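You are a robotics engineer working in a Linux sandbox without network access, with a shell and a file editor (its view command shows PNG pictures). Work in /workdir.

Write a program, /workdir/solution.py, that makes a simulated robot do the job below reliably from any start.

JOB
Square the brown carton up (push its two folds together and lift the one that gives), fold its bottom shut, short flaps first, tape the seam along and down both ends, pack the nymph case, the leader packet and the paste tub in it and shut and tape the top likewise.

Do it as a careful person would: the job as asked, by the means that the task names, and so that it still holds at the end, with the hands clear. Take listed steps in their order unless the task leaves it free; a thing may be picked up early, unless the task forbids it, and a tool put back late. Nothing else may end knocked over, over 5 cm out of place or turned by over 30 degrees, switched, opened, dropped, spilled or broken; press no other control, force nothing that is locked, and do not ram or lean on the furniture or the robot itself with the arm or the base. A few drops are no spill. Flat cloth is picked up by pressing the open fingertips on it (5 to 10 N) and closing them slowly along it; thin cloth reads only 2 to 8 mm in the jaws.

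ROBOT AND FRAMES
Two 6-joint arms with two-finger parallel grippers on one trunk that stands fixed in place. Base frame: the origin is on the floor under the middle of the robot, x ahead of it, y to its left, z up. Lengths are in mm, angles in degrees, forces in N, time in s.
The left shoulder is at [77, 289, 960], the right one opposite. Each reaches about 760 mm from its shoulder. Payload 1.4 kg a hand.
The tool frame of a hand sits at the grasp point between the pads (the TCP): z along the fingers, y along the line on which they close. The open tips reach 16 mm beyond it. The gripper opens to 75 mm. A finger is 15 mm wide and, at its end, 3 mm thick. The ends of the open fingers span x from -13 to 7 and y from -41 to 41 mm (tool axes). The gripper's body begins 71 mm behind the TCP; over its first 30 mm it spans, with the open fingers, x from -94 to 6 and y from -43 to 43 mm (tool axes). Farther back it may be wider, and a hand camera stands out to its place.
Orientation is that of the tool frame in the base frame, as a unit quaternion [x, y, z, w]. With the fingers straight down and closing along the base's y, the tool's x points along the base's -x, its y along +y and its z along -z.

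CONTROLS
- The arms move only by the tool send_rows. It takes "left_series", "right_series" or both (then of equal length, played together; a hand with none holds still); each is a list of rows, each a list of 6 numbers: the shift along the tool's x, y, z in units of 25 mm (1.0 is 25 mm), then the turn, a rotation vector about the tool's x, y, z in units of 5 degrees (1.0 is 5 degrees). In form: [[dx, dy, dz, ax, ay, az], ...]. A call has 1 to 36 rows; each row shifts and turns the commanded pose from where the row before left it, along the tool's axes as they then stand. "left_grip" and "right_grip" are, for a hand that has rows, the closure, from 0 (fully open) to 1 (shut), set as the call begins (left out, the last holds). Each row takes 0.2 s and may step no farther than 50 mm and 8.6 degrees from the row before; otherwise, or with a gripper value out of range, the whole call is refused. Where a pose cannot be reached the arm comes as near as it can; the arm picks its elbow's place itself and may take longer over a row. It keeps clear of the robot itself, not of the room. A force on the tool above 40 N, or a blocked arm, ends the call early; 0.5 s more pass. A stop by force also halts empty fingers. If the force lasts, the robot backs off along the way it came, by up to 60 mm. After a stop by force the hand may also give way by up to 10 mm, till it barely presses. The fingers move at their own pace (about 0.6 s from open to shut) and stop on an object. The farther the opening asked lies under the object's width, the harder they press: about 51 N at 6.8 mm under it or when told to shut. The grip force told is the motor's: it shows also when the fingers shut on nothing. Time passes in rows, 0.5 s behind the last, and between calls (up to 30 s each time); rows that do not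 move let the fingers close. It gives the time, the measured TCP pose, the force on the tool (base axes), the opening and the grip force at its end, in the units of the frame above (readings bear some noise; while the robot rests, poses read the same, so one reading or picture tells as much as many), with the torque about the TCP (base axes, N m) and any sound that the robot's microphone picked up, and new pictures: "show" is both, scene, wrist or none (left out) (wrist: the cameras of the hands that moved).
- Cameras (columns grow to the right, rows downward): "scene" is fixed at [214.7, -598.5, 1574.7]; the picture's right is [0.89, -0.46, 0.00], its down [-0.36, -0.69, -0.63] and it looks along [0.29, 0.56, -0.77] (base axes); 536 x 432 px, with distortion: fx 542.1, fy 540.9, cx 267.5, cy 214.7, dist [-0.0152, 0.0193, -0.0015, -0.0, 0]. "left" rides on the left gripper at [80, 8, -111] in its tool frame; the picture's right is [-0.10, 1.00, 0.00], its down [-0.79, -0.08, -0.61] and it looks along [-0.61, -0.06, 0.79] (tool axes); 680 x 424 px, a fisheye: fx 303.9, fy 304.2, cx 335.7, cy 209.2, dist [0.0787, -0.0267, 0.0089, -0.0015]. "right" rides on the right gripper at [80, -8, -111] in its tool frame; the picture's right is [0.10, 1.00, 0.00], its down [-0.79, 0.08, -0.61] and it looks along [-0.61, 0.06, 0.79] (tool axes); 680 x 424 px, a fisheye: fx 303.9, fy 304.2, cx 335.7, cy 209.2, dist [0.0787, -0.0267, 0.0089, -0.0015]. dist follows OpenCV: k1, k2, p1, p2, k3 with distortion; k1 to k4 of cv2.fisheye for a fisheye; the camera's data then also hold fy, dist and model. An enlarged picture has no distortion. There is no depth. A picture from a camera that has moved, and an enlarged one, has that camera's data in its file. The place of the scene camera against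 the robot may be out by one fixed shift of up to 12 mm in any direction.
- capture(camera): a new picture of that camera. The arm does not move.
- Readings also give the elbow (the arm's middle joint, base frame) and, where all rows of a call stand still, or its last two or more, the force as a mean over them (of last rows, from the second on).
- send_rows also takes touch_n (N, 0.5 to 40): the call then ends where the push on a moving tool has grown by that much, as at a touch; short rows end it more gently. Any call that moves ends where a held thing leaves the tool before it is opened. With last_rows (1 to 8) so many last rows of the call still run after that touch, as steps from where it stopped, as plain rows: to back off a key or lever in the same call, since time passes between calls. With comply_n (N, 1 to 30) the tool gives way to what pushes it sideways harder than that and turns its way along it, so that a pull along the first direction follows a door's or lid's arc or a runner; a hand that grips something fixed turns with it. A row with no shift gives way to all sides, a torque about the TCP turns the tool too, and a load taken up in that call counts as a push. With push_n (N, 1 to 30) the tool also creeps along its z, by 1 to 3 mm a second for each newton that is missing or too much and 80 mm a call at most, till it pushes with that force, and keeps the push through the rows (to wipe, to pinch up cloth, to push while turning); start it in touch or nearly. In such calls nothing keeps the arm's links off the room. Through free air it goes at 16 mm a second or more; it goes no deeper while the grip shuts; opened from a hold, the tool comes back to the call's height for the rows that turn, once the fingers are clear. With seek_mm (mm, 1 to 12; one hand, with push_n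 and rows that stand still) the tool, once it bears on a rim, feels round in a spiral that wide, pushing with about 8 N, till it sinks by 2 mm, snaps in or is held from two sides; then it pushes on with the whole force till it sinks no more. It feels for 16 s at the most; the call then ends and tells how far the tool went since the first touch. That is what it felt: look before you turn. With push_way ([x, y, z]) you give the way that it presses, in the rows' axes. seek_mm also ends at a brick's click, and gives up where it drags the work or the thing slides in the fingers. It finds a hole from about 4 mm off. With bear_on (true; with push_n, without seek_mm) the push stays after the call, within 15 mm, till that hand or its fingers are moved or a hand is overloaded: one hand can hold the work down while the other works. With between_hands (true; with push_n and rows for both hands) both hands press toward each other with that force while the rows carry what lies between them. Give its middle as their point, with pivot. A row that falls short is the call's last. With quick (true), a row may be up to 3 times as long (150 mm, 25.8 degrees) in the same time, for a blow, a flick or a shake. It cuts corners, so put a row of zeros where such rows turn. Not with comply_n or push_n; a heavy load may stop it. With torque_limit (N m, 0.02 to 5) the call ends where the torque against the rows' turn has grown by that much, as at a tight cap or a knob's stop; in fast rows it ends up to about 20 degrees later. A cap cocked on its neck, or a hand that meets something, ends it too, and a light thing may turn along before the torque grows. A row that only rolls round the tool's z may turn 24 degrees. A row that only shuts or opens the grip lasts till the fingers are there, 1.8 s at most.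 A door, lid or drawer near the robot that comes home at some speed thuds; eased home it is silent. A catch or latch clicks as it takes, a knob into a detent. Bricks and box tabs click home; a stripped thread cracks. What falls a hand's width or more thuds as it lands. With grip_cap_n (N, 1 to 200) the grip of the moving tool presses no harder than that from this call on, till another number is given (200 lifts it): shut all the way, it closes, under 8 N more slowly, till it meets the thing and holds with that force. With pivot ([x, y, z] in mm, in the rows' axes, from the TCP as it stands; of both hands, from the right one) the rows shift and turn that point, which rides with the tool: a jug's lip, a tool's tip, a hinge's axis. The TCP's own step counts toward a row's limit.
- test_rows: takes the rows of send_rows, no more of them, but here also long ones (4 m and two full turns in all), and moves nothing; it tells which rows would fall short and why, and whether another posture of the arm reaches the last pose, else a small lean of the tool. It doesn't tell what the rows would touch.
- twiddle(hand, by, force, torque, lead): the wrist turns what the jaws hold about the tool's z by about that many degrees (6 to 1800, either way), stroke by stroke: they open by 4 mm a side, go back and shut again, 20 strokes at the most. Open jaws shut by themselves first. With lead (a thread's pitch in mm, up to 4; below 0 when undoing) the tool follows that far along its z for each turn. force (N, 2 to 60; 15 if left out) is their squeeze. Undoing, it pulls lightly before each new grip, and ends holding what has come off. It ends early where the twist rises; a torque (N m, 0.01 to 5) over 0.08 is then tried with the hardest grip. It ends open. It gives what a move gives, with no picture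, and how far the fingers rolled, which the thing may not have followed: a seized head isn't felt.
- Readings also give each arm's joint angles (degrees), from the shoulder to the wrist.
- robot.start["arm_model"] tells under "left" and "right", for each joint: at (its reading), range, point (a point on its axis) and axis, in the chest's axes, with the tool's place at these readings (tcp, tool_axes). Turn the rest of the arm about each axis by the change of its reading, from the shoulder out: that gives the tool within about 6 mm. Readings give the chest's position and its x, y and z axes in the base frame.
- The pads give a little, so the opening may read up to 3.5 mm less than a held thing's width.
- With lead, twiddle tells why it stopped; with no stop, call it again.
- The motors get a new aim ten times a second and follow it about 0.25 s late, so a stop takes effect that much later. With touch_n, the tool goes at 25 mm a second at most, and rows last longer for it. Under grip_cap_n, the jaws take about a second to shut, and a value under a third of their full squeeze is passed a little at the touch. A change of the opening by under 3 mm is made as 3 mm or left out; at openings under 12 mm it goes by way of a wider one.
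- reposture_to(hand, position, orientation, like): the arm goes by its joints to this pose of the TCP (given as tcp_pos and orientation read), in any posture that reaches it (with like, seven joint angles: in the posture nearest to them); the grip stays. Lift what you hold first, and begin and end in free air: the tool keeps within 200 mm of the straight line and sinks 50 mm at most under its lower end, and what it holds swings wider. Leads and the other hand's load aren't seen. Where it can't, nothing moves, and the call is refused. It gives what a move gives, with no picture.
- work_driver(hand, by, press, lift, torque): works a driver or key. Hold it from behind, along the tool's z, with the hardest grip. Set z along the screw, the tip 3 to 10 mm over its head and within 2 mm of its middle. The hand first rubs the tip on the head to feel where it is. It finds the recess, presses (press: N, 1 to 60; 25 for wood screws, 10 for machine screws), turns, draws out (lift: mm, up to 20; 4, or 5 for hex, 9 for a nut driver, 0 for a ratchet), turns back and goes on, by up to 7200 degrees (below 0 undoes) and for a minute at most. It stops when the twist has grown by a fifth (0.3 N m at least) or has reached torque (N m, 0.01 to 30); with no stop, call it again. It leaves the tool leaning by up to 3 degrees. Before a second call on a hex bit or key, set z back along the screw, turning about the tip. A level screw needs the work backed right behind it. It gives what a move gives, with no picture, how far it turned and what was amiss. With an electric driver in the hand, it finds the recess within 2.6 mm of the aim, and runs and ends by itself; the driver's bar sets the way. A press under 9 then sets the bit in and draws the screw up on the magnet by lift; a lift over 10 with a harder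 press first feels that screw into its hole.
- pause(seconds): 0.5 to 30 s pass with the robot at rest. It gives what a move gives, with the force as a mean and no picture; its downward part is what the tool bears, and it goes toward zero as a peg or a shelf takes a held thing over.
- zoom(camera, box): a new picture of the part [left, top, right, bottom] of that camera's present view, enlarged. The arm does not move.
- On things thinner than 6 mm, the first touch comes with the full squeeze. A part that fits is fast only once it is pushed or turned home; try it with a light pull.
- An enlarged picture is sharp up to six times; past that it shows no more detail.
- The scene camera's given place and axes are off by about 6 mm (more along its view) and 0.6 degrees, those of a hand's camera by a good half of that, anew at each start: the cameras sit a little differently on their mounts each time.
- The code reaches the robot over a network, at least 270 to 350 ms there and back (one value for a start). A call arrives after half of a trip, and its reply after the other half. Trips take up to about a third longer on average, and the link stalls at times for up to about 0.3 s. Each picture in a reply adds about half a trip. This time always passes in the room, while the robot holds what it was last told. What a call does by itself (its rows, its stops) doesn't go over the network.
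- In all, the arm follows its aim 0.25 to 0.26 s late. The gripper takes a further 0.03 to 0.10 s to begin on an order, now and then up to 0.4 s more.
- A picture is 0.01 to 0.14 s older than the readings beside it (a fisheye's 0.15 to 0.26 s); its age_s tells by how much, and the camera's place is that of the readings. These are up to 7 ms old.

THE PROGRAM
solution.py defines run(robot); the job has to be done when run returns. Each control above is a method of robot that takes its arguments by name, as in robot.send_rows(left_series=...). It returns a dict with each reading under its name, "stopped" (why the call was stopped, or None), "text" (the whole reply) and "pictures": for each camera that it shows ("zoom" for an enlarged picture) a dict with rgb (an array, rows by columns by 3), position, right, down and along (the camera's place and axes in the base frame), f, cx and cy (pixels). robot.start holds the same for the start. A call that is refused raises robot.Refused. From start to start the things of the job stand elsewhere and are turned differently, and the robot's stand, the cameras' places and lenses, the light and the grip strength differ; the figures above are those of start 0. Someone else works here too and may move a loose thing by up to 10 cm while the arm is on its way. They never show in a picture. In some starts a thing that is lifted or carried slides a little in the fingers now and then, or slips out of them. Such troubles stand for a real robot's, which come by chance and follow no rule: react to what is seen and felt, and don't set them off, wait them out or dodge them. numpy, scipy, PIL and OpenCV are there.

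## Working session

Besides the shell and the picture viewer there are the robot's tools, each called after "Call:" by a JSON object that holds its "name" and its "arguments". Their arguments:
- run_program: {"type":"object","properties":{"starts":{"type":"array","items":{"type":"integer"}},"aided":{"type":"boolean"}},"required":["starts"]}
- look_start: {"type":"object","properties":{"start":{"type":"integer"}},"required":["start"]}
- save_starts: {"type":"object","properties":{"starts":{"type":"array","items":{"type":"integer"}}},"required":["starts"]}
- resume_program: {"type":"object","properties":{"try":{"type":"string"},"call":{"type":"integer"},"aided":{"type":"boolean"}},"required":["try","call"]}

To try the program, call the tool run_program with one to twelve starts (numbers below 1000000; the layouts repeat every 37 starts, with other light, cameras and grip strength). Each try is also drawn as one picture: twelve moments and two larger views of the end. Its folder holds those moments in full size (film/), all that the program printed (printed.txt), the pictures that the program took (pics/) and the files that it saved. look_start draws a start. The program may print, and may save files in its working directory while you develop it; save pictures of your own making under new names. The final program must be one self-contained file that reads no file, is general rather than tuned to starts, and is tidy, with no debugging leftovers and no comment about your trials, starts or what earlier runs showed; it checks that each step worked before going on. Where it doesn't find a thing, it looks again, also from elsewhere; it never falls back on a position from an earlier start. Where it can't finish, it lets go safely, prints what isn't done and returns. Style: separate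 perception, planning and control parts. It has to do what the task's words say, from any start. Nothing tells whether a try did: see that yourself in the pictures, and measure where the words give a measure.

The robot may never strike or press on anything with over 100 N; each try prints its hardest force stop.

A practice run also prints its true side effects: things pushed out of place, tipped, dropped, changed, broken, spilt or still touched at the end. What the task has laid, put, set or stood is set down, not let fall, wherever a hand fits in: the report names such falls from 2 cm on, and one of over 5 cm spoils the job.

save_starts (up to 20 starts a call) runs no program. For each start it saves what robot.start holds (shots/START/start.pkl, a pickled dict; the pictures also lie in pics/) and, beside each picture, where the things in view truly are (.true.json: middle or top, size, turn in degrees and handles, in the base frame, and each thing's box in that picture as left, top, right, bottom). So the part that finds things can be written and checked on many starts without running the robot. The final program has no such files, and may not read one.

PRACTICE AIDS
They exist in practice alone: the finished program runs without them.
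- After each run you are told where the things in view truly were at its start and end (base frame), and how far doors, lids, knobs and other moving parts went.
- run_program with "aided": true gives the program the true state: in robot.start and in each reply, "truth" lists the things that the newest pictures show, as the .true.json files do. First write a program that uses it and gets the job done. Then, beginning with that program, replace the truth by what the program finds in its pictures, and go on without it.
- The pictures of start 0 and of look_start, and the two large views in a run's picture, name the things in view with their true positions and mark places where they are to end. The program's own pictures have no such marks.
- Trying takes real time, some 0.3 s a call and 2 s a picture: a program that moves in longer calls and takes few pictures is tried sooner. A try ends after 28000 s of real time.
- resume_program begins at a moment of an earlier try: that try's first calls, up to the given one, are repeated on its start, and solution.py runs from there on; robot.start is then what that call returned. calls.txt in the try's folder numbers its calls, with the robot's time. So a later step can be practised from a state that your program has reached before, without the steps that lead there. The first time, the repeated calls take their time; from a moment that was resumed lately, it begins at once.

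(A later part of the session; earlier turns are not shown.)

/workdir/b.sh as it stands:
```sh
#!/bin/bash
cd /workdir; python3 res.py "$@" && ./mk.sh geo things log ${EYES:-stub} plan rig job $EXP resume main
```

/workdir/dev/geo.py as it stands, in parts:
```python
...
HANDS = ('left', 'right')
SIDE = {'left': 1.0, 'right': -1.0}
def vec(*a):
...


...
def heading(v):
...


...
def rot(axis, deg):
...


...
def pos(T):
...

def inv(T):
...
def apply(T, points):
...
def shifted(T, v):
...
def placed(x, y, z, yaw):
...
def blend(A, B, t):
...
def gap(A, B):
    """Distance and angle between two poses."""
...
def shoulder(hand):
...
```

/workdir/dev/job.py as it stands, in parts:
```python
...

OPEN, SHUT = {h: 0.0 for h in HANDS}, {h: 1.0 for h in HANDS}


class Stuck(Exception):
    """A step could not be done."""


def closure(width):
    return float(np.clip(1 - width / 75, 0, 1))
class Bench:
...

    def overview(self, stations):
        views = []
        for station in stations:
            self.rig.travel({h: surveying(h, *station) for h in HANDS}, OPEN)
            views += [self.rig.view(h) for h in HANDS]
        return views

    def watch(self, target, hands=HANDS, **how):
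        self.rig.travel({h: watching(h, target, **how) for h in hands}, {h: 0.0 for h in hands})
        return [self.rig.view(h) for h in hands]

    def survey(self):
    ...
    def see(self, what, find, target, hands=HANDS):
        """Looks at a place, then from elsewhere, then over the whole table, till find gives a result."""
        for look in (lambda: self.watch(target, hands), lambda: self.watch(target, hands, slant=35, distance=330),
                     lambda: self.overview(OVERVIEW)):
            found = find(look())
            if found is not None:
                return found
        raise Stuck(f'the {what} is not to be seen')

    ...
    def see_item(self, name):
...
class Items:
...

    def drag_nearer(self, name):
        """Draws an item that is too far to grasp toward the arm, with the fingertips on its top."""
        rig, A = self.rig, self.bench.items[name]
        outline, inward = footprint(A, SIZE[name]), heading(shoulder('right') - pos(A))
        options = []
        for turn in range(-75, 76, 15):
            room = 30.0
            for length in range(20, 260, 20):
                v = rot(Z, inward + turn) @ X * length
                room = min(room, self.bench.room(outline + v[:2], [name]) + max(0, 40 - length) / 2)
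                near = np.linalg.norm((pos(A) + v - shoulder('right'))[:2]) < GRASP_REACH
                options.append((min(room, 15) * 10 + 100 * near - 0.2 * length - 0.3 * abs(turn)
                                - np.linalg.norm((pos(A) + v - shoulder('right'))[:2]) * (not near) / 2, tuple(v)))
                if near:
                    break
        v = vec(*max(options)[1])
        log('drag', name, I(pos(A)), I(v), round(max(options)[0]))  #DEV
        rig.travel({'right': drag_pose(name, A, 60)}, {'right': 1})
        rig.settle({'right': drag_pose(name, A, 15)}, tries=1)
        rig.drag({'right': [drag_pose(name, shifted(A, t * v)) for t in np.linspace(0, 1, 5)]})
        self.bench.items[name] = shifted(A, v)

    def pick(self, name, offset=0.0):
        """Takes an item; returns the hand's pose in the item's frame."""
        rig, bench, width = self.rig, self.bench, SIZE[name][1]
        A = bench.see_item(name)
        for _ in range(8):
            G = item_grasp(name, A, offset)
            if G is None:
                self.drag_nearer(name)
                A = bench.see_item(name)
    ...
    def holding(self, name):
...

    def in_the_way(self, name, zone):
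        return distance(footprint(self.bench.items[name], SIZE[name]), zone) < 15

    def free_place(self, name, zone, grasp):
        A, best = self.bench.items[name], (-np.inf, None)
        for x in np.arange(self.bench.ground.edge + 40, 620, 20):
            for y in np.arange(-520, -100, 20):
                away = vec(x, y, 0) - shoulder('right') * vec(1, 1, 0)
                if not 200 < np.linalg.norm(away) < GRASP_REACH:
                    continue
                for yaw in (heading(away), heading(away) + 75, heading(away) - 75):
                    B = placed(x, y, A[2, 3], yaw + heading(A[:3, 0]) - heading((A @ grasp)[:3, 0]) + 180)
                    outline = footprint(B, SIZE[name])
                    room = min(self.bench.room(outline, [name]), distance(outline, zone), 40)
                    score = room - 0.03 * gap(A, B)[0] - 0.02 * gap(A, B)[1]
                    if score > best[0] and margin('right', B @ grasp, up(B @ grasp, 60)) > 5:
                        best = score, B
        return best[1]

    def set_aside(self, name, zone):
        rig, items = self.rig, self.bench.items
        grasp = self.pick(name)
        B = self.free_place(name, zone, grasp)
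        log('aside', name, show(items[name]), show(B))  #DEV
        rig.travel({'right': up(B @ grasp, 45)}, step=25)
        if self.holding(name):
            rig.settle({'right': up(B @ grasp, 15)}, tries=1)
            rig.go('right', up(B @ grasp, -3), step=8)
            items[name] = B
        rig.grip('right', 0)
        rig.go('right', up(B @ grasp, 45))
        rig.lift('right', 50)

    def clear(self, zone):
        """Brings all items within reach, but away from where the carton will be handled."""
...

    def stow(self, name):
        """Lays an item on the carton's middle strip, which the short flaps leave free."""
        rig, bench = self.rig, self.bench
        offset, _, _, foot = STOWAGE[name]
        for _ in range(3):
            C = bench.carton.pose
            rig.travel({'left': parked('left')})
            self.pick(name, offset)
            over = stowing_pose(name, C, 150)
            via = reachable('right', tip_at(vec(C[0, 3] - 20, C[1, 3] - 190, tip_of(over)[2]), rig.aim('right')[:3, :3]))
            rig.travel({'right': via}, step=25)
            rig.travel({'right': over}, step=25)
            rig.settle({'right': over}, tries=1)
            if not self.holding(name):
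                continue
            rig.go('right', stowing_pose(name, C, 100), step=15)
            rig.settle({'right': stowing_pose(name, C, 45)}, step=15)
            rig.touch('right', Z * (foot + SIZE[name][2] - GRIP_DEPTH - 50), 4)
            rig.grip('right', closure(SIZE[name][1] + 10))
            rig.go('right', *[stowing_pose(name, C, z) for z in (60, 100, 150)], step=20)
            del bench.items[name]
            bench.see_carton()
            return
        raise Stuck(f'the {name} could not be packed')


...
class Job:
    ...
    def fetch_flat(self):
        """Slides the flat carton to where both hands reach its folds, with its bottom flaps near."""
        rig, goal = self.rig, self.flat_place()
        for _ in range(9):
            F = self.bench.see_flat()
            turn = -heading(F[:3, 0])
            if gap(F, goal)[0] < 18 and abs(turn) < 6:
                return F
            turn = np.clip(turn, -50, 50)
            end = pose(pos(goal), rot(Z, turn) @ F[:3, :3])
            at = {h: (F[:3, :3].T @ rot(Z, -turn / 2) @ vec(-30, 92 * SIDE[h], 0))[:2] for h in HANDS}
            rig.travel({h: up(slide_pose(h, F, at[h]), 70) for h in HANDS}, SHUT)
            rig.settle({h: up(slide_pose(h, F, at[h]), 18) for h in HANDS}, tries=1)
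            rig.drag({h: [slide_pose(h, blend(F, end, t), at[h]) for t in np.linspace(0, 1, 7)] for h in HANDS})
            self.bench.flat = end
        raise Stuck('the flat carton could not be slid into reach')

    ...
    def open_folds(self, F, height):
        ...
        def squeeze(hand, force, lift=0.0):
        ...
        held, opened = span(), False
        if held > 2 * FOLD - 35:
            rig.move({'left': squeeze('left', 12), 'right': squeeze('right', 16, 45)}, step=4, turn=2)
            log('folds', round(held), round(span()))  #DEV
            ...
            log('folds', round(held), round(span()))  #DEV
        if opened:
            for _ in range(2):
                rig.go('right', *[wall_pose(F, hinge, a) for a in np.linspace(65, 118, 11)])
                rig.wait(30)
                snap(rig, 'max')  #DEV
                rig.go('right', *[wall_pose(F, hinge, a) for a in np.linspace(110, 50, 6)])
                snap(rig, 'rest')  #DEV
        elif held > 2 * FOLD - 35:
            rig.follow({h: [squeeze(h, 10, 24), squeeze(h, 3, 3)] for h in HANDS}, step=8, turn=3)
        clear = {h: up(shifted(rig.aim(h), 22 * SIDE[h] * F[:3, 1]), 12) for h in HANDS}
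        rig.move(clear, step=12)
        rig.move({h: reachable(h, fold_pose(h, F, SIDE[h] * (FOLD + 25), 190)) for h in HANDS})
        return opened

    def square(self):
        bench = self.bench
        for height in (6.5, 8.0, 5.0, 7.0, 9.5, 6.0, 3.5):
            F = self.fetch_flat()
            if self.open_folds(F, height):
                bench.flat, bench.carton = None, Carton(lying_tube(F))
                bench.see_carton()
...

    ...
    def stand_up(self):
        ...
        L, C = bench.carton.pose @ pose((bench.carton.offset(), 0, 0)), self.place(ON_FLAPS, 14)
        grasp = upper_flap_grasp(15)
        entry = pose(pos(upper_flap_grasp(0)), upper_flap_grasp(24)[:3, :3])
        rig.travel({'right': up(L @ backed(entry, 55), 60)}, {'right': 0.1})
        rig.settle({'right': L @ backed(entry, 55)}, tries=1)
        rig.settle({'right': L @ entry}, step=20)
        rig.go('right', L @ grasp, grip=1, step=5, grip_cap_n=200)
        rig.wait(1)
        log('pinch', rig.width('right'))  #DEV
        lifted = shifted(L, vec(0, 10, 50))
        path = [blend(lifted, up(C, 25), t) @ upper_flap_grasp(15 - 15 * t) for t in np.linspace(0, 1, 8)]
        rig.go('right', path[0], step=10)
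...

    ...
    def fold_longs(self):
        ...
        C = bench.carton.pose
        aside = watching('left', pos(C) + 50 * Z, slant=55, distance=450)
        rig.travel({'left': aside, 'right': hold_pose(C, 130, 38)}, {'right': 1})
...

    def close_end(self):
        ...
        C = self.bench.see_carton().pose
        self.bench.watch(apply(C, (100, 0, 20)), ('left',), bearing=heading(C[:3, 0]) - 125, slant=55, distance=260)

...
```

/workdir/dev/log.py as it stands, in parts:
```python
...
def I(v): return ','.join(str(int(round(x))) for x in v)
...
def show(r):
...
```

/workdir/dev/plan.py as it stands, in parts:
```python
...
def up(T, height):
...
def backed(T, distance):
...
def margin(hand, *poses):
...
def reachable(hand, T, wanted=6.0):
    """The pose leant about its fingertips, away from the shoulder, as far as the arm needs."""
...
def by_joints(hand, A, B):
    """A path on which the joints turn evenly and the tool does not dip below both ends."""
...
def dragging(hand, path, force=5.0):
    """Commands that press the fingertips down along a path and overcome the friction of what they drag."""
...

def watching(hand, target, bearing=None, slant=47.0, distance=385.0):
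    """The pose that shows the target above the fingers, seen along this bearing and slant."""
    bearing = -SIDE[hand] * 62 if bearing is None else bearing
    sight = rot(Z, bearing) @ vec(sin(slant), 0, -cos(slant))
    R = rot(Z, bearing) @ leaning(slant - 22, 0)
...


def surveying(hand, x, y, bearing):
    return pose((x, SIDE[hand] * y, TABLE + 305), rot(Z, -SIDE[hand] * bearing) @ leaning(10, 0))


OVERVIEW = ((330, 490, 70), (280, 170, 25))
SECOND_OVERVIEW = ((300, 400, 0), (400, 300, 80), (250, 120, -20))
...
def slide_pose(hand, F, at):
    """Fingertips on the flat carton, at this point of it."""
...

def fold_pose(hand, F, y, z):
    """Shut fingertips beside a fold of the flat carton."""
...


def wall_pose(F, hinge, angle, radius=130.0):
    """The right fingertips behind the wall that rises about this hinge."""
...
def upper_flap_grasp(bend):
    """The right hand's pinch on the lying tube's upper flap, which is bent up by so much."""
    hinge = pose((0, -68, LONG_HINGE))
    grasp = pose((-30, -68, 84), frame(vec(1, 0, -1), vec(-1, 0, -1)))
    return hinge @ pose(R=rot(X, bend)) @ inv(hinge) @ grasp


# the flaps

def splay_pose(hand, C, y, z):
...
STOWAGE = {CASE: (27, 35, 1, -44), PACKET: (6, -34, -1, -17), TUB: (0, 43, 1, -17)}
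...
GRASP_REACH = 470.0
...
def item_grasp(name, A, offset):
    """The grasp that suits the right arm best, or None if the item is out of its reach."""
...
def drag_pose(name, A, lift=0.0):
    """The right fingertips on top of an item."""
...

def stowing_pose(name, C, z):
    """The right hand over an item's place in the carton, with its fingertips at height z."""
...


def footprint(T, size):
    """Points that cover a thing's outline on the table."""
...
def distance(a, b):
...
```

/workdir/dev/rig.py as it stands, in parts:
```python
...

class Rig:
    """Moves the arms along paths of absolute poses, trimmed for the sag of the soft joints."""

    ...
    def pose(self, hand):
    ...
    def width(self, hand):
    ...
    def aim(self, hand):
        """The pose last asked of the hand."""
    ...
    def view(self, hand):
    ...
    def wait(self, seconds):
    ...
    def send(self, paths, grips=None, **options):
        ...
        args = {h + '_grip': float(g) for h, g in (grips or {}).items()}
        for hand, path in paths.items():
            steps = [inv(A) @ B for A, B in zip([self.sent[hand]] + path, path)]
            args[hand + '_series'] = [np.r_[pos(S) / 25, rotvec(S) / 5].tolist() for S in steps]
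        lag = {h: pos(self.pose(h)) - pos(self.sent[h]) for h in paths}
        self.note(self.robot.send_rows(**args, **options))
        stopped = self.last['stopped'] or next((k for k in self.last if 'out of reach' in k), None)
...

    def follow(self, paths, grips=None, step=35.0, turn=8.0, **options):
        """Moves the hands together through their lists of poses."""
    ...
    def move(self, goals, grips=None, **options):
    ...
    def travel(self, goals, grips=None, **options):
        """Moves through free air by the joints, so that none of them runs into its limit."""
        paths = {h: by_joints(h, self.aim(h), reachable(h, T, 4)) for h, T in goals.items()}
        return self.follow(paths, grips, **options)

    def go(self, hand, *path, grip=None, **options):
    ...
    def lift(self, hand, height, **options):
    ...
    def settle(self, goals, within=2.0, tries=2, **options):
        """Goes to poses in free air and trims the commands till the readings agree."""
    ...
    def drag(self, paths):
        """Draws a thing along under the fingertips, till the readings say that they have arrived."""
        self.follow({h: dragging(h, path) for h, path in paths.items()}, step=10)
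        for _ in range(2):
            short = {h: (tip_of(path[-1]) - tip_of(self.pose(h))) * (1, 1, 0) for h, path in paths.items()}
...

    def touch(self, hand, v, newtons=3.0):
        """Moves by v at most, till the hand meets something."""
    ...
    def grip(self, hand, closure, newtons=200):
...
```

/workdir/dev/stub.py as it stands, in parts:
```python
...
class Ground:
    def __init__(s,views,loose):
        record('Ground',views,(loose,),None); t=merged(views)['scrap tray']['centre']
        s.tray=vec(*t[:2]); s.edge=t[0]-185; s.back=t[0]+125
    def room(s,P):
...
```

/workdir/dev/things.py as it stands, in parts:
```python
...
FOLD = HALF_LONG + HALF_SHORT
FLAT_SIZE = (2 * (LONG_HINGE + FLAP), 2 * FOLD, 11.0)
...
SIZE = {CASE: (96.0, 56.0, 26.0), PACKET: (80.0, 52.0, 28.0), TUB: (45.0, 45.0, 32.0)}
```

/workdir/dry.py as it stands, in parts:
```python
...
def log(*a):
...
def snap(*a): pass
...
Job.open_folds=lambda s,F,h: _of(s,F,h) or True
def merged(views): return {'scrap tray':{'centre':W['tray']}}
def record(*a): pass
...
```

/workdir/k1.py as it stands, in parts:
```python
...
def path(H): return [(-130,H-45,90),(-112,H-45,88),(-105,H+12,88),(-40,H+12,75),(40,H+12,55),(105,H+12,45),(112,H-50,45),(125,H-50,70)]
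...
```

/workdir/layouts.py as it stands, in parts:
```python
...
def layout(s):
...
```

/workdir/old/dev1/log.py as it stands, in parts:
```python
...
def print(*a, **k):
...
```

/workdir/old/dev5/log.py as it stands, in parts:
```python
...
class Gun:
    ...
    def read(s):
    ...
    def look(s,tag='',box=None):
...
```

```bash
cd /workdir; python3 - <<'E'
def sub(p,*pairs):
    s=open(p).read()
    for a,b in pairs:
        assert s.count(a)==1,(s.count(a),a)
        s=s.replace(a,b)
    open(p,'w').write(s)
import inspect; open('ed.py','w').write('''def sub(p,*pairs):
    s=open(p).read()
    for a,b in pairs:
        assert s.count(a)==1,(s.count(a),a)
        s=s.replace(a,b)
    open(p,'w').write(s)
''')
sub('dev/job.py',
("lambda: self.watch(target, hands, slant=35, distance=330)","lambda: self.watch(target, hands, slant=56, distance=420)"),
('''            rig.drag({h: [slide_pose(h, blend(F, end, t), at[h]) for t in np.linspace(0, 1, 7)] for h in HANDS})
            self.bench.flat = end
''','''            path = [short_of(self.bench.ground.back, blend(F, end, t), min(1, 3 * t)) for t in np.linspace(0, 1, 7)]
            rig.drag({h: [slide_pose(h, P, at[h]) for P in path] for h in HANDS})
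            self.bench.flat = path[-1]
'''),
('''        if opened:
            for _ in range(2):
                rig.go('right', *[wall_pose(F, hinge, a) for a in np.linspace(65, 118, 11)])
                rig.wait(30)
                snap(rig, 'max')  #DEV
                rig.go('right', *[wall_pose(F, hinge, a) for a in np.linspace(110, 50, 6)])
                snap(rig, 'rest')  #DEV
        elif held > 2 * FOLD - 35:
            rig.follow({h: [squeeze(h, 10, 24), squeeze(h, 3, 3)] for h in HANDS}, step=8, turn=3)
        clear = {h: up(shifted(rig.aim(h), 22 * SIDE[h] * F[:3, 1]), 12) for h in HANDS}
        rig.move(clear, step=12)
        rig.move({h: reachable(h, fold_pose(h, F, SIDE[h] * (FOLD + 25), 190)) for h in HANDS})
        return opened
''','''        if opened:
            self.crease_corners(F, hinge)
        elif held > 2 * FOLD - 35:
            rig.follow({h: [squeeze(h, 10, 24), squeeze(h, 3, 3)] for h in HANDS}, step=8, turn=3)
        rig.move({h: up(shifted(rig.aim(h), 22 * SIDE[h] * F[:3, 1]), 12) for h in HANDS}, step=12)
        rig.move({h: reachable(h, fold_pose(h, F, SIDE[h] * (FOLD + 25), 190)) for h in HANDS})
        if opened and F[1, 3] < 50:
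            ends = ((hinge[0] - 90, 170), (hinge[0] - 90, 50), (-40 - F[1, 3], 50), (-65 - F[1, 3], 60), (-80 - F[1, 3], 190))
            rig.go('right', *[fold_pose('right', F, y, z) for y, z in ends], step=15)
        return opened

    def crease_corners(self, F, hinge):
        """Holds the walls well past upright, twice, so that they spring back to square."""
        for _ in range(2):
            self.rig.go('right', *[wall_pose(F, hinge, a) for a in np.linspace(65, 118, 11)])
            self.rig.wait(30)
            snap(self.rig, 'max')  #DEV
            self.rig.go('right', *[fold_pose('right', F, hinge[0] + y, z) for y, z in ((55, 170), (-90, 175), (-90, 120))], step=15)
            snap(self.rig, 'rest')  #DEV
'''),
("for height in (6.5, 8.0, 5.0, 7.0, 9.5, 6.0, 3.5):","for height in (8.0, 6.5, 9.5, 7.5, 5.0, 11.0, 8.5):"),
('''        grasp = upper_flap_grasp(15)
        entry = pose(pos(upper_flap_grasp(0)), upper_flap_grasp(24)[:3, :3])
        rig.travel({'right': up(L @ backed(entry, 55), 60)}, {'right': 0.1})
        rig.settle({'right': L @ backed(entry, 55)}, tries=1)
        rig.settle({'right': L @ entry}, step=20)
        rig.go('right', L @ grasp, grip=1, step=5, grip_cap_n=200)
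        rig.wait(1)
        log('pinch', rig.width('right'))  #DEV
''','''        rig.travel({'right': up(L @ FLAP_ENTRY, 55)}, {'right': 0.1})
        rig.settle({'right': up(L @ FLAP_ENTRY, 20)}, tries=1)
        rig.go('right', L @ FLAP_ENTRY, L @ upper_flap_grasp(25), step=12, turn=5)
        log('pinch', rig.grip('right', 1))  #DEV
'''),
("upper_flap_grasp(15 - 15 * t)","upper_flap_grasp(25 - 25 * t)"),
)
sub('dev/plan.py',
("grasp = pose((-30, -68, 84),","grasp = pose((-12, -68, 84),"),
('''    return hinge @ pose(R=rot(X, bend)) @ inv(hinge) @ grasp
''','''    return hinge @ pose(R=rot(X, bend)) @ inv(hinge) @ grasp


FLAP_ENTRY = pose((-22, -70, 115), upper_flap_grasp(42)[:3, :3])
'''),
('''def fold_pose(hand''','''def short_of(back, F, share):
    """The flat carton's pose, drawn back by this share of what it would run into the thing behind."""
    return shifted(F, -X * share * max(0.0, footprint(F, FLAT_SIZE)[:, 0].max() + 12 - back))


def fold_pose(hand'''),
)
sub('dev/rig.py',
('''        paths = {h: by_joints(h, self.aim(h), reachable(h, T, 4)) for h, T in goals.items()}
        return self.follow(paths, grips, **options)
''','''        goals = {h: reachable(h, T, 4) for h, T in goals.items()}
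        if not self.follow({h: by_joints(h, self.aim(h), T) for h, T in goals.items()}, grips, **options):
            return
        for hand, T in goals.items():
            if gap(self.aim(hand), T)[0] > 25:
                self.lift(hand, 50)
                self.go(hand, *by_joints(hand, self.aim(hand), T), **options)
                if gap(self.aim(hand), T)[0] > 25:
                    raise Stuck(f'the way of the {hand} hand is blocked')
'''),
('''        self.follow({h: dragging(h, path) for h, path in paths.items()}, step=10)
''','''        for hand, path in paths.items():
            self.touch(hand, pos(path[0]) - 8 * Z - pos(self.aim(hand)))
            paths[hand] = [up(T, np.clip(self.aim(hand)[2, 3] - path[0][2, 3], -8, 8)) for T in path]
        self.follow({h: dragging(h, path) for h, path in paths.items()}, step=10)
'''),
('''class Rig:''','''class Stuck(Exception):
    """A step could not be done."""


class Rig:'''))
sub('dev/job.py',('''class Stuck(Exception):
    """A step could not be done."""


''',''))
sub('dev/stub.py',("s.back=t[0]+125","s.back=merged(views).get('carton leaflet',{'centre':[t[0]+230]})['centre'][0]-120"))
E
sed -i "s/^def merged(views): return {'scrap tray':{'centre':W\['tray'\]}}/def merged(views): return {'scrap tray':{'centre':W['tray']}}/" dry.py
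N=3 python3 dry.py 3 4 18 17 0 34
```

```text
3 d [-50. 100.] 348,55,40 {'ny': '505,-180', 'le': '305,-360', 'pa': '305,-240'} 0clear:192/ik-r-4 1fetch_flat:410/trunk-l-17
4 d [-50.   0.] 348,55,40 {} 
18 d [   0. -100.] 360,51,38 {'ny': '515,-300', 'pa': '415,-340'} 
17 d [  0. -50.] 360,51,38 {'le': '355,-400'} 0clear:192/ik-r-1 1fetch_flat:407/trunk-l-5 1fetch_flat:408/trunk-l-20 1fetch_flat:410/trunk-l-23 1fetch_flat:410/trunk-r-34
0 FAIL make room for the carton Traceback (most recent call last):
  File "/workdir/dry.py", line 73, in one
    try: step()
         ~~~~^^
  File "job.py", line 394, in make_room
  File "job.py", line 193, in clear
Stuck: the items could not be brought within reach and out of the way

0 d [ 100. -100.] 448,22,29  0clear:192/ik-r-0
34 d [100. 100.] 448,22,29 {'ny': '435,-480', 'le': '455,-360', 'pa': '455,-220'} 
```

```bash
cd /workdir; python3 - <<'E'
from ed import sub
sub('dev/job.py',
("            at = {h: (F[:3, :3].T @ rot(Z, -turn / 2) @ vec(-30, 92 * SIDE[h], 0))[:2] for h in HANDS}\n",
"""            ahead = np.clip(372 - min(F[0, 3], goal[0, 3]) + 2 * abs(turn), -30, 38)
            at = {h: (F[:3, :3].T @ rot(Z, -turn / 2) @ vec(ahead, 92 * SIDE[h], 0))[:2] for h in HANDS}
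"""))
E
N=2 python3 dry.py 3 17 7 23; V=1 N=1 python3 dry.py 0; cat layouts.py; python3 -c "
from layouts import layout
for s in range(37):
    L=layout(s); print(s,*[(n[:2],[round(x) for x in L[n]['centre'][:2]],round(L[n]['yaw'])) for n in ('nymph case','leader packet','paste tub','scrap tray') if n in L])
" | tr -d "'(),"
```

```text
3 d [-50. 100.] 348,55,40 {'ny': '505,-180', 'le': '305,-360', 'pa': '305,-240'} 0clear:192/ik-r-4
17 d [  0. -50.] 360,51,38 {'le': '355,-400'} 0clear:192/ik-r-1
7 d [-50.  50.] 348,55,40 {'ny': '501,-174', 'le': '305,-360', 'pa': '305,-220'} 0clear:192/ik-r-4
23 d [-50.  50.] 348,55,40 {'ny': '305,-360', 'le': '505,-180', 'pa': '305,-220'} 0pick:121/trunk-r-0 0pick:132/trunk-r-2 0pick:133/trunk-r-16 0pick:134/trunk-r-3 0clear:192/ik-r-4
aside paste tub 418,-247,746 yaw153 455,-520,746 yaw-164
drag nymph case 622,-329,743 -101,65,0 143
aside nymph case 521,-264,743 yaw-147 475,-260,743 yaw-174
aside nymph case 475,-260,743 yaw-174 475,-260,743 yaw-174
aside nymph case 475,-260,743 yaw-174 475,-260,743 yaw-174
aside nymph case 475,-260,743 yaw-174 475,-260,743 yaw-174
aside nymph case 475,-260,743 yaw-174 475,-260,743 yaw-174
aside nymph case 475,-260,743 yaw-174 475,-260,743 yaw-174
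aside nymph case 475,-260,743 yaw-174 475,-260,743 yaw-174
aside nymph case 475,-260,743 yaw-174 475,-260,743 yaw-174
aside nymph case 475,-260,743 yaw-174 475,-260,743 yaw-174
aside nymph case 475,-260,743 yaw-174 475,-260,743 yaw-174
aside nymph case 475,-260,743 yaw-174 475,-260,743 yaw-174
aside nymph case 475,-260,743 yaw-174 475,-260,743 yaw-174
0 FAIL make room for the carton Traceback (most recent call last):
  File "/workdir/dry.py", line 73, in one
    try: step()
         ~~~~^^
  File "job.py", line 394, in make_room
  File "job.py", line 193, in clear
Stuck: the items could not be brought within reach and out of the way

0 d [ 100. -100.] 448,22,29  0clear:192/ik-r-0
import json,glob,numpy as np
def layout(s):
    T={}
    for f in sorted(glob.glob(f'/workdir/shots/{s}/pics/*.true.json')):
        for t in json.load(open(f))['things']: T.setdefault(t['name'],t)
    return T
if __name__=='__main__':
  for s in range(37):
    T=layout(s)
    def f(n):
        if n not in T: return '       -      '
        t=T[n]; return '%4d,%4d,%4d'%(t['centre'][0],t['centre'][1],t.get('yaw',0))
    print('%2d'%s,'|'.join(f(n) for n in ('brown carton','red tape gun','nymph case','leader packet','paste tub','scrap tray','carton leaflet')))
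0 ny [622 -329] -147 le [481 -345] 33 pa [418 -247] 153 sc [560 -455] -87
1 ny [491 -242] -171 le [419 -133] -95 pa [541 -152] 124 sc [510 -355] -87
2 ny [590 -235] -94 le [450 -216] -98 pa [334 -270] -135 sc [460 -405] -87
3 ny [582 -89] 87 le [324 -5] 12 pa [255 -86] -126 sc [410 -255] -87
4 ny [525 -198] -67 le [388 -249] -156 pa [273 -220] 48 sc [410 -355] -87
5 ny [674 -245] -110 le [564 -214] 142 pa [338 -233] 150 sc [510 -355] -87
6 ny [537 -120] -77 le [392 -150] -120 pa [579 73] -80 sc [510 -255] -87
7 ny [559 -158] 158 le [422 -140] -155 pa [310 -161] -160 sc [410 -305] -87
8 ny [421 -62] 90 le [382 -199] -83 pa [514 -43] -161
9 ny [596 -183] 109 le [492 -209] -32 pa [303 -208] 107 sc [460 -355] -87
10 ny [603 -208] 153 le [381 -120] 108 pa [294 -128] -130 sc [460 -355] -87
11 ny [524 7] 94 le [388 -159] 59 pa [369 -15] 108 sc [510 -255] -87
12 ny [347 -264] 180 le [440 -130] 142 pa [287 -144] 120 sc [460 -355] -87
13 ny [320 -122] 40 le [552 -203] 116 pa [322 -240] 146
14 ny [611 -216] 90 le [507 -206] -164 pa [393 -212] -110 sc [460 -405] -87
15 ny [559 -139] -163 le [442 -168] 12 pa [422 -41] -67 sc [510 -305] -87
16 ny [541 -203] 88 le [449 -127] 157 pa [350 -242] 60
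17 ny [508 -248] -73 le [371 -201] 71 pa [310 -293] -174 sc [460 -405] -87
18 ny [532 -246] -132 le [309 -317] -77 pa [360 -214] 132 sc [460 -455] -87
19 ny [444 -172] -100 le [559 -257] 84 pa [560 -153] 114 sc [560 -405] -87
20 ny [571 -183] -118 le [448 -245] -86 pa [355 -228] 38 sc [460 -355] -87
21 ny [686 -155] -20 le [506 -136] -39 pa [448 11] 132
22 ny [711 -124] 111 le [546 -87] -126 pa [410 -60] 59
23 ny [349 -96] -26 le [498 -118] -70 pa [239 -94] 105 sc [410 -305] -87
24 ny [506 -148] 86 le [334 -43] 86 pa [403 -85] 93 sc [510 -305] -87
25 ny [605 -185] 170 le [456 -186] 73 pa [334 -205] -86 sc [460 -355] -87
26 ny [660 -217] 66 le [418 -204] 77 pa [337 -246] 31 sc [460 -355] -87
27 ny [601 -276] -4 le [323 -280] 175 pa [276 -178] 169
28 ny [614 -108] 177 le [477 -77] -111 pa [321 -198] 85 sc [460 -305] -87
29 ny [619 -238] 62 le [348 -236] 14 pa [327 -136] 88 sc [460 -405] -87
30 ny [622 -141] 160 le [410 -138] -64 pa [302 -34] -75 sc [460 -305] -87
31 ny [737 -190] -146 le [566 -130] -159 pa [610 -4] 34
32 ny [661 -189] -12 le [516 -173] -162 pa [396 -75] -129 sc [460 -305] -87
33 ny [676 -117] 23 le [494 -115] -86 pa [417 -92] 114 sc [560 -305] -87
34 ny [733 -157] -100 le [545 -88] 62 pa [456 -47] -73
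35 ny [584 -111] -35 le [456 -172] -152 pa [592 -225] -179
36 ny [711 -206] -44 le [480 -164] 118 pa [412 -42] -14
```

```bash
cd /workdir; python3 - <<'E'
from ed import sub
sub('dev/job.py',("np.arange(-520, -100, 20)","np.arange(-640, -100, 20)"))
E
(V=1 N=1 python3 dry.py $(seq 0 2 36) > /tmp/d0.txt &  V=1 N=1 python3 dry.py $(seq 1 2 35) > /tmp/d1.txt; wait); cat /tmp/d0.txt /tmp/d1.txt | awk '/^drag/{printf "D%s(%s) ",substr($2,1,1),$NF; next} /^aside/{printf "A%s ",substr($2,1,1); next} {print}' | cut -c1-230
```

```text
Ap Dn(143) An An An An An An An An An An An An 0 FAIL make room for the carton Traceback (most recent call last):
  File "/workdir/dry.py", line 73, in one
    try: step()
         ~~~~^^
  File "job.py", line 394, in make_room
  File "job.py", line 193, in clear
Stuck: the items could not be brought within reach and out of the way

0 d [ 100. -100.] 448,22,29  0clear:192/ik-r-0
Al Dn(151) An 2 d [  0. -50.] 360,51,38 {'ny': '355,-400', 'le': '475,-280'} 0clear:192/ik-r-1
4 d [-50.   0.] 348,55,40 {} 
Al An Dp(197) Ap 6 d [ 50. 100.] 405,36,33 {'ny': '385,-440', 'le': '405,-320', 'pa': '385,-220'} 0clear:192/ik-r-1
Al An Ap 8 d [50. 50.] 405,36,33 {'ny': '405,-420', 'le': '405,-240', 'pa': '385,-580'} 0clear:192/ik-r-11
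Ap Al Dn(230) 10 d [0. 0.] 360,51,38 {'ny': '504,-225', 'le': '355,-380', 'pa': '355,-240'} 
Ap Al 12 d [0. 0.] 360,51,38 {'le': '355,-380', 'pa': '515,-220'} 
Ap Al Dn(88) An 14 d [  0. -50.] 360,51,38 {'ny': '355,-520', 'le': '515,-260', 'pa': '355,-320'} 0clear:192/ik-r-11
Al 16 d [0. 0.] 360,51,38 {'le': '355,-380'} 
Ap An 18 d [   0. -100.] 360,51,38 {'ny': '515,-300', 'pa': '415,-340'} 
Dn(216) An 20 d [0. 0.] 360,51,38 {'ny': '355,-380'} 
Ap Dl(234) Al Dn(202) An 22 d [ 50. 100.] 405,36,33 {'ny': '385,-440', 'le': '385,-220', 'pa': '405,-320'} 0clear:192/ik-r-1
Al Ap An 24 d [50. 50.] 405,36,33 {'ny': '505,-200', 'le': '405,-240', 'pa': '405,-380'} 
Al Dn(78) 26 d [0. 0.] 360,51,38 {'ny': '521,-236', 'le': '515,-220'} 
Al Dn(226) An 28 d [ 0. 50.] 360,51,38 {'ny': '495,-180', 'le': '355,-360'} 
Ap Al Dn(226) An 30 d [ 0. 50.] 360,51,38 {'ny': '495,-180', 'le': '355,-360', 'pa': '355,-240'} 
Ap Dn(80) 32 d [ 0. 50.] 360,51,38 {'ny': '504,-218', 'pa': '355,-220'} 
Ap Dl(238) Al Dn(70) An 34 d [100. 100.] 448,22,29 {'ny': '435,-480', 'le': '455,-360', 'pa': '455,-220'} 
Ap Al Dn(193) An 36 d [100.  50.] 448,22,29 {'ny': '515,-200', 'le': '455,-380', 'pa': '455,-280'} 
Al Ap 1 d [50.  0.] 405,36,33 {'le': '405,-380', 'pa': '385,-480'} 0clear:192/ik-r-4
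Ap Al Dn(230) An 3 d [-50. 100.] 348,55,40 {'ny': '505,-180', 'le': '305,-360', 'pa': '305,-240'} 0clear:192/ik-r-4
Dl(238) Al Dn(88) An 5 d [50.  0.] 405,36,33 {'ny': '405,-380', 'le': '465,-240'} 
Ap Al Dn(238) 7 d [-50.  50.] 348,55,40 {'ny': '501,-174', 'le': '305,-360', 'pa': '305,-220'} 0clear:192/ik-r-4
Al Dn(234) 9 d [0. 0.] 360,51,38 {'ny': '518,-200', 'le': '415,-240'} 
Al Ap Dn(230) An 11 d [ 50. 100.] 405,36,33 {'ny': '385,-440', 'le': '405,-320', 'pa': '385,-220'} 0clear:192/ik-r-1
An 13 d [50.  0.] 405,36,33 {'ny': '405,-300'} 
Al Ap Dn(238) An 15 d [50. 50.] 405,36,33 {'ny': '505,-200', 'le': '405,-240', 'pa': '405,-360'} 
Al 17 d [  0. -50.] 360,51,38 {'le': '355,-400'} 0clear:192/ik-r-1
An Ap 19 d [100. -50.] 448,22,29 {'ny': '455,-320', 'pa': '455,-480'} 
Al Ap Dn(211) An 21 d [50. 50.] 405,36,33 {'ny': '505,-200', 'le': '405,-240', 'pa': '405,-360'} 
Ap An Al 23 d [-50.  50.] 348,55,40 {'ny': '305,-360', 'le': '505,-180', 'pa': '305,-220'} 0pick:121/trunk-r-0 0pick:132/trunk-r-2 0pick:133/trunk-r-16 0pick:134/trunk-r-3 0clear:192/ik-r-4
Ap Al Dn(217) An 25 d [0. 0.] 360,51,38 {'ny': '355,-380', 'le': '475,-240', 'pa': '355,-240'} 
Dn(234) 27 d [-50. -50.] 348,55,40 {'ny': '521,-280'} 
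Al Ap Dn(101) 29 d [  0. -50.] 360,51,38 {'ny': '520,-249', 'le': '355,-320', 'pa': '515,-240'} 
Dl(234) Al Dp(108) Ap Dn(66) An 31 d [100.  50.] 448,22,29 {'ny': '435,-500', 'le': '455,-240', 'pa': '455,-400'} 0clear:192/ik-r-0
Ap Al Dn(206) An 33 d [100.  50.] 448,22,29 {'ny': '435,-500', 'le': '455,-380', 'pa': '455,-220'} 0clear:192/ik-r-0
Al Dn(230) An 35 d [100.   0.] 448,22,29 {'ny': '455,-400', 'le': '455,-260'} 
```

```bash
cd /workdir; python3 - <<'E'
s=open('dev/job.py').read()
a=s.index("    def drag_nearer(self, name):"); b=s.index("    def pick(self, name")
s=s[:a]+'''    def outline(self, name):
        return footprint(self.bench.items[name], SIZE[name])

    def drag_nearer(self, name):
        """Draws an item that is too far to grasp toward the arm, with the fingertips on its top."""
        rig, A = self.rig, self.bench.items[name]
        v = drag_way(name, A, lambda points: self.bench.room(points, [name]))
        log('drag', name, I(pos(A)), I(v), round(self.bench.room(self.outline(name) + v[:2], [name])))  #DEV
        rig.travel({'right': drag_pose(name, A, 60)}, {'right': 1})
        rig.settle({'right': drag_pose(name, A, 15)}, tries=1)
        rig.drag({'right': [drag_pose(name, shifted(A, t * v)) for t in np.linspace(0, 1, 5)]})
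        self.bench.items[name] = shifted(A, v)

'''+s[b:]
a=s.index("    def in_the_way(self"); b=s.index("    def stow(self")
s=s[:a]+'''    def place_for(self, name, zone, grasp):
        """A place outside the zone for an item, and the room round it."""
        def room(points):
            return min(self.bench.room(points, [name]), distance(points, zone))

        return free_place(name, self.bench.items[name], grasp, room)

    def set_aside(self, name, zone):
        rig, items = self.rig, self.bench.items
        grasp = self.pick(name)
        B, _ = self.place_for(name, zone, grasp)
        log('aside', name, show(items[name]), show(B), round(_))  #DEV
        rig.travel({'right': up(B @ grasp, 45)}, step=25)
        if self.holding(name):
            rig.settle({'right': up(B @ grasp, 15)}, tries=1)
            rig.go('right', up(B @ grasp, -3), step=8)
            items[name] = B
        rig.grip('right', 0)
        rig.go('right', up(B @ grasp, 45))
        rig.lift('right', 50)

    def clear(self, zone):
        """Brings all items within reach, but away from where the carton will be handled."""
        bench, items, moved = self.bench, self.bench.items, set()
        for _ in range(16):
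            names = sorted(items, key=lambda n: np.linalg.norm(pos(items[n]) - shoulder('right')))
            grasps = {n: item_grasp(n, items[n], STOWAGE[n][0]) for n in names}
            near, far = [n for n in names if grasps[n] is not None], [n for n in names if grasps[n] is None]
            needed = [zone]
            for k, n in enumerate(far):
                v = drag_way(n, items[n], lambda points: bench.room(points, near + far[:k + 1]))
                needed += [self.outline(n) + t * v[:2] for t in np.linspace(0, 1, 6)]
            needed = np.vstack(needed)
            blocking = [n for n in near if distance(self.outline(n), needed) < 12]
            if blocking:
                name = blocking[0]
                if self.place_for(name, needed, inv(items[name]) @ grasps[name])[1] < 18:
                    name = next((n for n in near if n != name and n not in moved), name)
                self.set_aside(name, needed)
                moved.add(name)
            elif far:
                name = far[0]
                bench.see_item(name)
                self.drag_nearer(name)
            else:
                return
            bench.see_item(name)
        raise Stuck('the items could not be brought within reach and out of the way')

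'''+s[b:]
open('dev/job.py','w').write(s)
from ed import sub
sub('dev/plan.py',('''def stowing_pose(''','''def drag_way(name, A, room):
    """The shift that brings a far item within the arm's grasp along the roomiest way."""
    outline, inward = footprint(A, SIZE[name]), heading(shoulder('right') - pos(A))
    options = []
    for turn in range(-75, 76, 15):
        least = 15.0
        for length in range(40, 300, 20):
            v = rot(Z, inward + turn) @ X * length
            least = min(least, room(outline + v[:2]))
            radius = np.linalg.norm((pos(A) + v - shoulder('right'))[:2])
            far = radius > GRASP_REACH
            options.append((10 * least - 0.2 * length - 0.3 * abs(turn) - far * (100 + radius / 2), tuple(v)))
            if not far:
                break
    return vec(*max(options)[1])


def free_place(name, A, grasp, room):
    """The best place to set a held item down, filling up from the far right, and the room round it."""
    best = -np.inf, A, 0.0
    for radius in range(250, 460, 20):
        for azimuth in range(-48, 24, 3):
            p = shoulder('right') + rot(Z, azimuth) @ X * radius
            for turn in (0, -45, 45):
                B = placed(p[0], p[1], A[2, 3], azimuth + turn + heading(A[:3, 0]) - heading((A @ grasp)[:3, 0]) + 180)
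                free = min(room(footprint(B, SIZE[name])), 30)
                score = free - 0.08 * azimuth - 0.02 * abs(turn) - 0.01 * abs(radius - 360)
                if score > best[0] and margin('right', B @ grasp, up(B @ grasp, 80)) > 10:
                    best = score, B, free
    return best[1:]


def stowing_pose('''))
sub('dev/job.py',("        rig.lift('right', 50)\n\n    def clear","        rig.lift('right', 35)\n\n    def clear"))
E
time (V=1 N=1 python3 dry.py $(seq 0 2 36) > /tmp/d0.txt &  V=1 N=1 python3 dry.py $(seq 1 2 35) > /tmp/d1.txt; wait); cat /tmp/d0.txt /tmp/d1.txt | awk '/^drag/{printf "D%s(%s) ",substr($2,1,1),$NF; next} /^aside/{printf "A%s(%s) ",substr($2,1,1),$NF; next} {print}' | sed 's/ d \[.*\] [0-9,]* / /' | tr -d "'" | cut -c1-200
```

```text
Ap(30) Al(27) Dn(36) 0 {ny: 522,-324, le: 450,-427, pa: 437,-545} 0clear:182/ik-r-4
Al(30) Dn(61) 2 {ny: 511,-245, le: 354,-491} 0clear:182/ik-r-9 0clear:178/ik-r-3
4 {} 
Al(28) An(30) Dp(49) Ap(30) 6 {ny: 408,-337, le: 387,-512, pa: 402,-227} 0pick:104/ik-r-1 0clear:182/ik-r-6
Al(30) An(28) Ap(30) 8 {ny: 402,-373, le: 394,-571, pa: 408,-263} 0pick:104/ik-r-6 0clear:182/ik-r-10
Ap(30) Al(30) Dn(43) 10 {ny: 504,-225, le: 354,-450, pa: 336,-576} 0pick:104/ik-r-13 0clear:182/ik-r-16
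Ap(30) Al(29) 12 {le: 348,-620, pa: 343,-506} 0pick:104/ik-r-3 0clear:182/ik-r-17
Ap(30) Al(30) Dn(61) An(30) 14 {ny: 370,-316, le: 354,-491, pa: 334,-605} 0pick:104/ik-r-10 0clear:182/ik-r-18 0clear:178/ik-r-3
Al(30) 16 {le: 334,-605} 0clear:182/ik-r-18
Ap(30) An(30) 18 {ny: 354,-491, pa: 334,-605} 0pick:104/ik-r-11 0clear:182/ik-r-18
Al(30) Dn(53) 20 {ny: 513,-196, le: 334,-605} 0clear:182/ik-r-18 0clear:178/ik-r-9
Ap(30) Dl(36) Al(30) Dn(24) An(16) 22 {ny: 402,-227, le: 406,-355, pa: 387,-512} 0clear:182/ik-r-6 0clear:178/ik-r-1
Al(30) Ap(30) An(27) 24 {ny: 406,-245, le: 394,-571, pa: 390,-468} 0pick:104/ik-r-6 0clear:182/ik-r-10
Al(30) Dn(21) 26 {ny: 521,-236, le: 334,-605} 0clear:182/ik-r-18 0clear:178/ik-r-14
Al(30) Dn(78) An(30) 28 {ny: 359,-380, le: 335,-548} 0clear:182/ik-r-15 0clear:178/ik-r-7
Ap(30) Al(30) Dn(48) 30 {ny: 507,-174, le: 355,-396, pa: 336,-576} 0pick:104/ik-r-8 0clear:182/ik-r-16
Ap(30) Al(30) Dn(47) An(26) 32 {ny: 363,-236, le: 355,-396, pa: 336,-576} 0pick:104/ik-r-9 0clear:182/ik-r-16
Ap(30) Dl(50) Al(30) Dn(29) An(19) 34 {ny: 448,-259, le: 448,-341, pa: 443,-495} 
Ap(30) Al(30) Dn(54) An(26) 36 {ny: 465,-236, le: 456,-406, pa: 437,-545} 0clear:182/ik-r-4
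Al(30) Ap(30) 1 {le: 394,-601, pa: 380,-485} 0pick:104/ik-r-3 0clear:182/ik-r-11
Ap(30) Al(30) Dn(31) An(26) 3 {ny: 298,-223, le: 305,-352, pa: 293,-533} 0pick:104/ik-r-14 0clear:182/ik-r-19
Dl(34) Al(30) Dn(31) 5 {ny: 516,-218, le: 394,-601} 0clear:178/ik-r-4 0clear:182/ik-r-11
Ap(30) Al(30) Dn(64) 7 {ny: 501,-174, le: 307,-410, pa: 294,-560} 0pick:104/ik-r-13 0clear:182/ik-r-20 0clear:178/ik-r-1
Al(30) Dn(49) 9 {ny: 518,-200, le: 334,-605} 0clear:182/ik-r-18 0clear:178/ik-r-9
Al(28) Ap(30) Dn(58) An(22) 11 {ny: 410,-318, le: 387,-512, pa: 393,-408} 0pick:104/ik-r-1 0clear:182/ik-r-6
An(30) 13 {ny: 394,-601} 0clear:182/ik-r-11
Al(30) Ap(30) Dn(55) An(27) 15 {ny: 406,-245, le: 394,-571, pa: 390,-468} 0pick:104/ik-r-2 0clear:182/ik-r-10
Al(30) 17 {le: 354,-491} 0clear:182/ik-r-9
An(30) Ap(30) 19 {ny: 453,-475, pa: 445,-361} 
Al(30) Ap(30) Dn(15) An(27) 21 {ny: 406,-245, le: 394,-571, pa: 390,-468} 0pick:104/ik-r-2 0clear:182/ik-r-10
Ap(30) An(29) Al(30) 23 {ny: 317,-383, le: 500,-206, pa: 294,-560} 0pick:104/ik-r-15 0pick:112/trunk-r-0 0pick:123/trunk-r-2 0pick:124/trunk-r-16 0pick:125/trunk-r-3 0clear:182/ik-r-20
Ap(30) Al(30) Dn(69) 25 {ny: 507,-206, le: 354,-450, pa: 336,-576} 0pick:104/ik-r-9 0clear:182/ik-r-16
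Dn(53) 27 {ny: 521,-280} 
Al(30) Ap(30) Dn(52) 29 {ny: 520,-249, le: 354,-491, pa: 334,-605} 0pick:104/ik-r-1 0clear:182/ik-r-18 0clear:178/ik-r-10
Dl(69) Al(30) Dp(30) Ap(30) Dn(55) An(26) 31 {ny: 465,-236, le: 456,-406, pa: 437,-545} 0clear:182/ik-r-4
Ap(30) Al(30) Dn(56) An(26) 33 {ny: 465,-236, le: 456,-406, pa: 437,-545} 0clear:182/ik-r-4
Al(30) Dn(51) An(30) 35 {ny: 465,-236, le: 461,-454} 
real	2m15.702s
user	4m11.685s
sys	0m2.375s
```

```bash
cd /workdir; python3 - <<'E'
from ed import sub
sub('dev/plan.py',
("range(-48, 24, 3)","range(-39, 24, 3)"),
("OVERVIEW = ((330, 490, 70), (280, 170, 25))","OVERVIEW = ((330, 490, 70), (245, 430, 0), (280, 170, 25))"),
('''def watching(hand, target, bearing=None, slant=47.0, distance=385.0):
    """The pose that shows the target above the fingers, seen along this bearing and slant."""
    bearing = -SIDE[hand] * 62 if bearing is None else bearing
''','''def watching(hand, target, bearing, slant, distance):
    """The pose that shows the target above the fingers, seen along this bearing and slant."""
'''),
('''def surveying(''','''def viewpoints(hands, target):
    """A first and a second choice of poses from which to look at a target."""
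    if len(hands) > 1:
        return [{h: watching(h, target, -SIDE[h] * 62, *how) for h in hands} for how in ((47, 385), (56, 420))]
    hand, = hands
    away = (target - shoulder(hand))[:2]
    slant, distance = (np.interp(np.linalg.norm(away), (250, 700), ends) for ends in ((25, 55), (320, 390)))
    return [{hand: watching(hand, target, heading(away) - SIDE[hand] * turn, slant, distance + more)}
            for turn, more in ((10, 0), (35, 50))]


def surveying('''))
sub('dev/job.py',
('''    def overview(self, stations):
        views = []
        for station in stations:
            self.rig.travel({h: surveying(h, *station) for h in HANDS}, OPEN)
            views += [self.rig.view(h) for h in HANDS]
        return views

    def watch(self, target, hands=HANDS, **how):
        self.rig.travel({h: watching(h, target, **how) for h in hands}, {h: 0.0 for h in hands})
        return [self.rig.view(h) for h in hands]
''','''    def watch(self, poses):
        self.rig.travel(poses, {h: 0.0 for h in poses})
        return [self.rig.view(h) for h in poses]

    def overview(self, stations):
        return [view for station in stations for view in self.watch({h: surveying(h, *station) for h in HANDS})]
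'''),
('''        for look in (lambda: self.watch(target, hands), lambda: self.watch(target, hands, slant=56, distance=420),
                     lambda: self.overview(OVERVIEW)):
            found = find(look())
''','''        for poses in viewpoints(hands, target) + [None]:
            found = find(self.watch(poses) if poses else self.overview(OVERVIEW))
'''),
("watching('left', pos(C) + 50 * Z, slant=55, distance=450)","watching('left', pos(C) + 50 * Z, -62, 55, 450)"),
("self.bench.watch(apply(C, (100, 0, 20)), ('left',), bearing=heading(C[:3, 0]) - 125, slant=55, distance=260)",
 "self.bench.watch({'left': watching('left', apply(C, (100, 0, 20)), heading(C[:3, 0]) - 125, 55, 260)})"),
("OPEN, SHUT = {h: 0.0 for h in HANDS}, {h: 1.0 for h in HANDS}","SHUT = {h: 1.0 for h in HANDS}"),
)
E
(python3 dry.py 3 0 14 > /tmp/d0.txt &  python3 dry.py 18 34 23 > /tmp/d1.txt; wait); cat /tmp/d0.txt /tmp/d1.txt| tr -d "'"; ./b.sh - 0 9
```

```text
3 d [-50. 100.] 348,55,40 {ny: 293,-210, le: 307,-339, pa: 286,-447} 4fold_shorts:556/arms-3 4tape:297/gunarm-4 4tape:313/gunarm-5 5turn_over:607/trunk-l-3 5turn_over:608/trunk-l-9 5turn_over:609/trunk-l-3 5turn_over:619/trunk-l-25 5turn_over:620/trunk-l-9 7fold_shorts:554/trunk-r-25 7fold_shorts:556/arms-3 7fold_shorts:556/trunk-r-17 7tape:301/trunk-l-22 7tape:303/trunk-l-16 7tape:310/trunk-l-16 7tape:313/trunk-l-7 7tape:313/gunarm-6
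0 d [ 100. -100.] 448,22,29 {ny: 522,-324, le: 450,-427, pa: 437,-545} 4fold_shorts:556/arms-3 4fold_longs:582/ik-r-10 4fold_longs:583/ik-r-8 4tape:297/gunarm-8 4tape:298/gunarm-2 4tape:313/arms-0 4tape:313/gunarm-5 4leave_seam:344/ik-r-31 4steady:349/ik-r-22 5turn_over:626/ik-l-2 7fold_shorts:556/arms-3 7tape:313/gunarm-7
14 d [  0. -50.] 360,51,38 {ny: 470,-300, le: 348,-330, pa: 343,-506} 4fold_shorts:556/arms-3 4tape:297/gunarm-4 4tape:298/gunarm-0 4tape:313/gunarm-5 7fold_shorts:554/trunk-r-19 7fold_shorts:556/arms-3 7fold_shorts:556/trunk-r-10 7tape:301/trunk-l-16 7tape:303/trunk-l-7 7tape:310/trunk-l-11 7tape:313/trunk-l-1 7tape:313/gunarm-6
18 d [   0. -100.] 360,51,38 {ny: 428,-339, pa: 332,-520} 4fold_shorts:556/arms-3 4tape:297/gunarm-4 4tape:298/gunarm-0 4tape:313/gunarm-5 7fold_shorts:554/trunk-r-19 7fold_shorts:556/arms-3 7fold_shorts:556/trunk-r-10 7tape:301/trunk-l-16 7tape:303/trunk-l-7 7tape:310/trunk-l-11 7tape:313/trunk-l-1 7tape:313/gunarm-6
34 d [100. 100.] 448,22,29 {ny: 448,-259, le: 448,-341, pa: 443,-495} 4fold_shorts:556/arms-3 4fold_longs:582/ik-r-10 4fold_longs:583/ik-r-8 4tape:297/gunarm-8 4tape:298/gunarm-2 4tape:313/arms-0 4tape:313/gunarm-5 4leave_seam:344/ik-r-31 4steady:349/ik-r-22 5turn_over:626/ik-l-2 7fold_shorts:556/arms-3 7tape:313/gunarm-7
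23 d [-50.  50.] 348,55,40 {ny: 301,-365, le: 500,-206, pa: 285,-483} 0pick:106/trunk-r-2 0pick:107/trunk-r-0 0pick:118/trunk-r-2 0pick:119/trunk-r-16 0pick:120/trunk-r-3 4fold_shorts:556/arms-3 4tape:297/gunarm-4 4tape:313/gunarm-5 5turn_over:607/trunk-l-3 5turn_over:608/trunk-l-9 5turn_over:609/trunk-l-3 5turn_over:619/trunk-l-25 5turn_over:620/trunk-l-9 7fold_shorts:554/trunk-r-25 7fold_shorts:556/arms-3 7fold_shorts:556/trunk-r-17 7tape:301/trunk-l-22 7tape:303/trunk-l-16 7tape:310/trunk-l-16 7tape:313/trunk-l-7 7tape:313/gunarm-6
```

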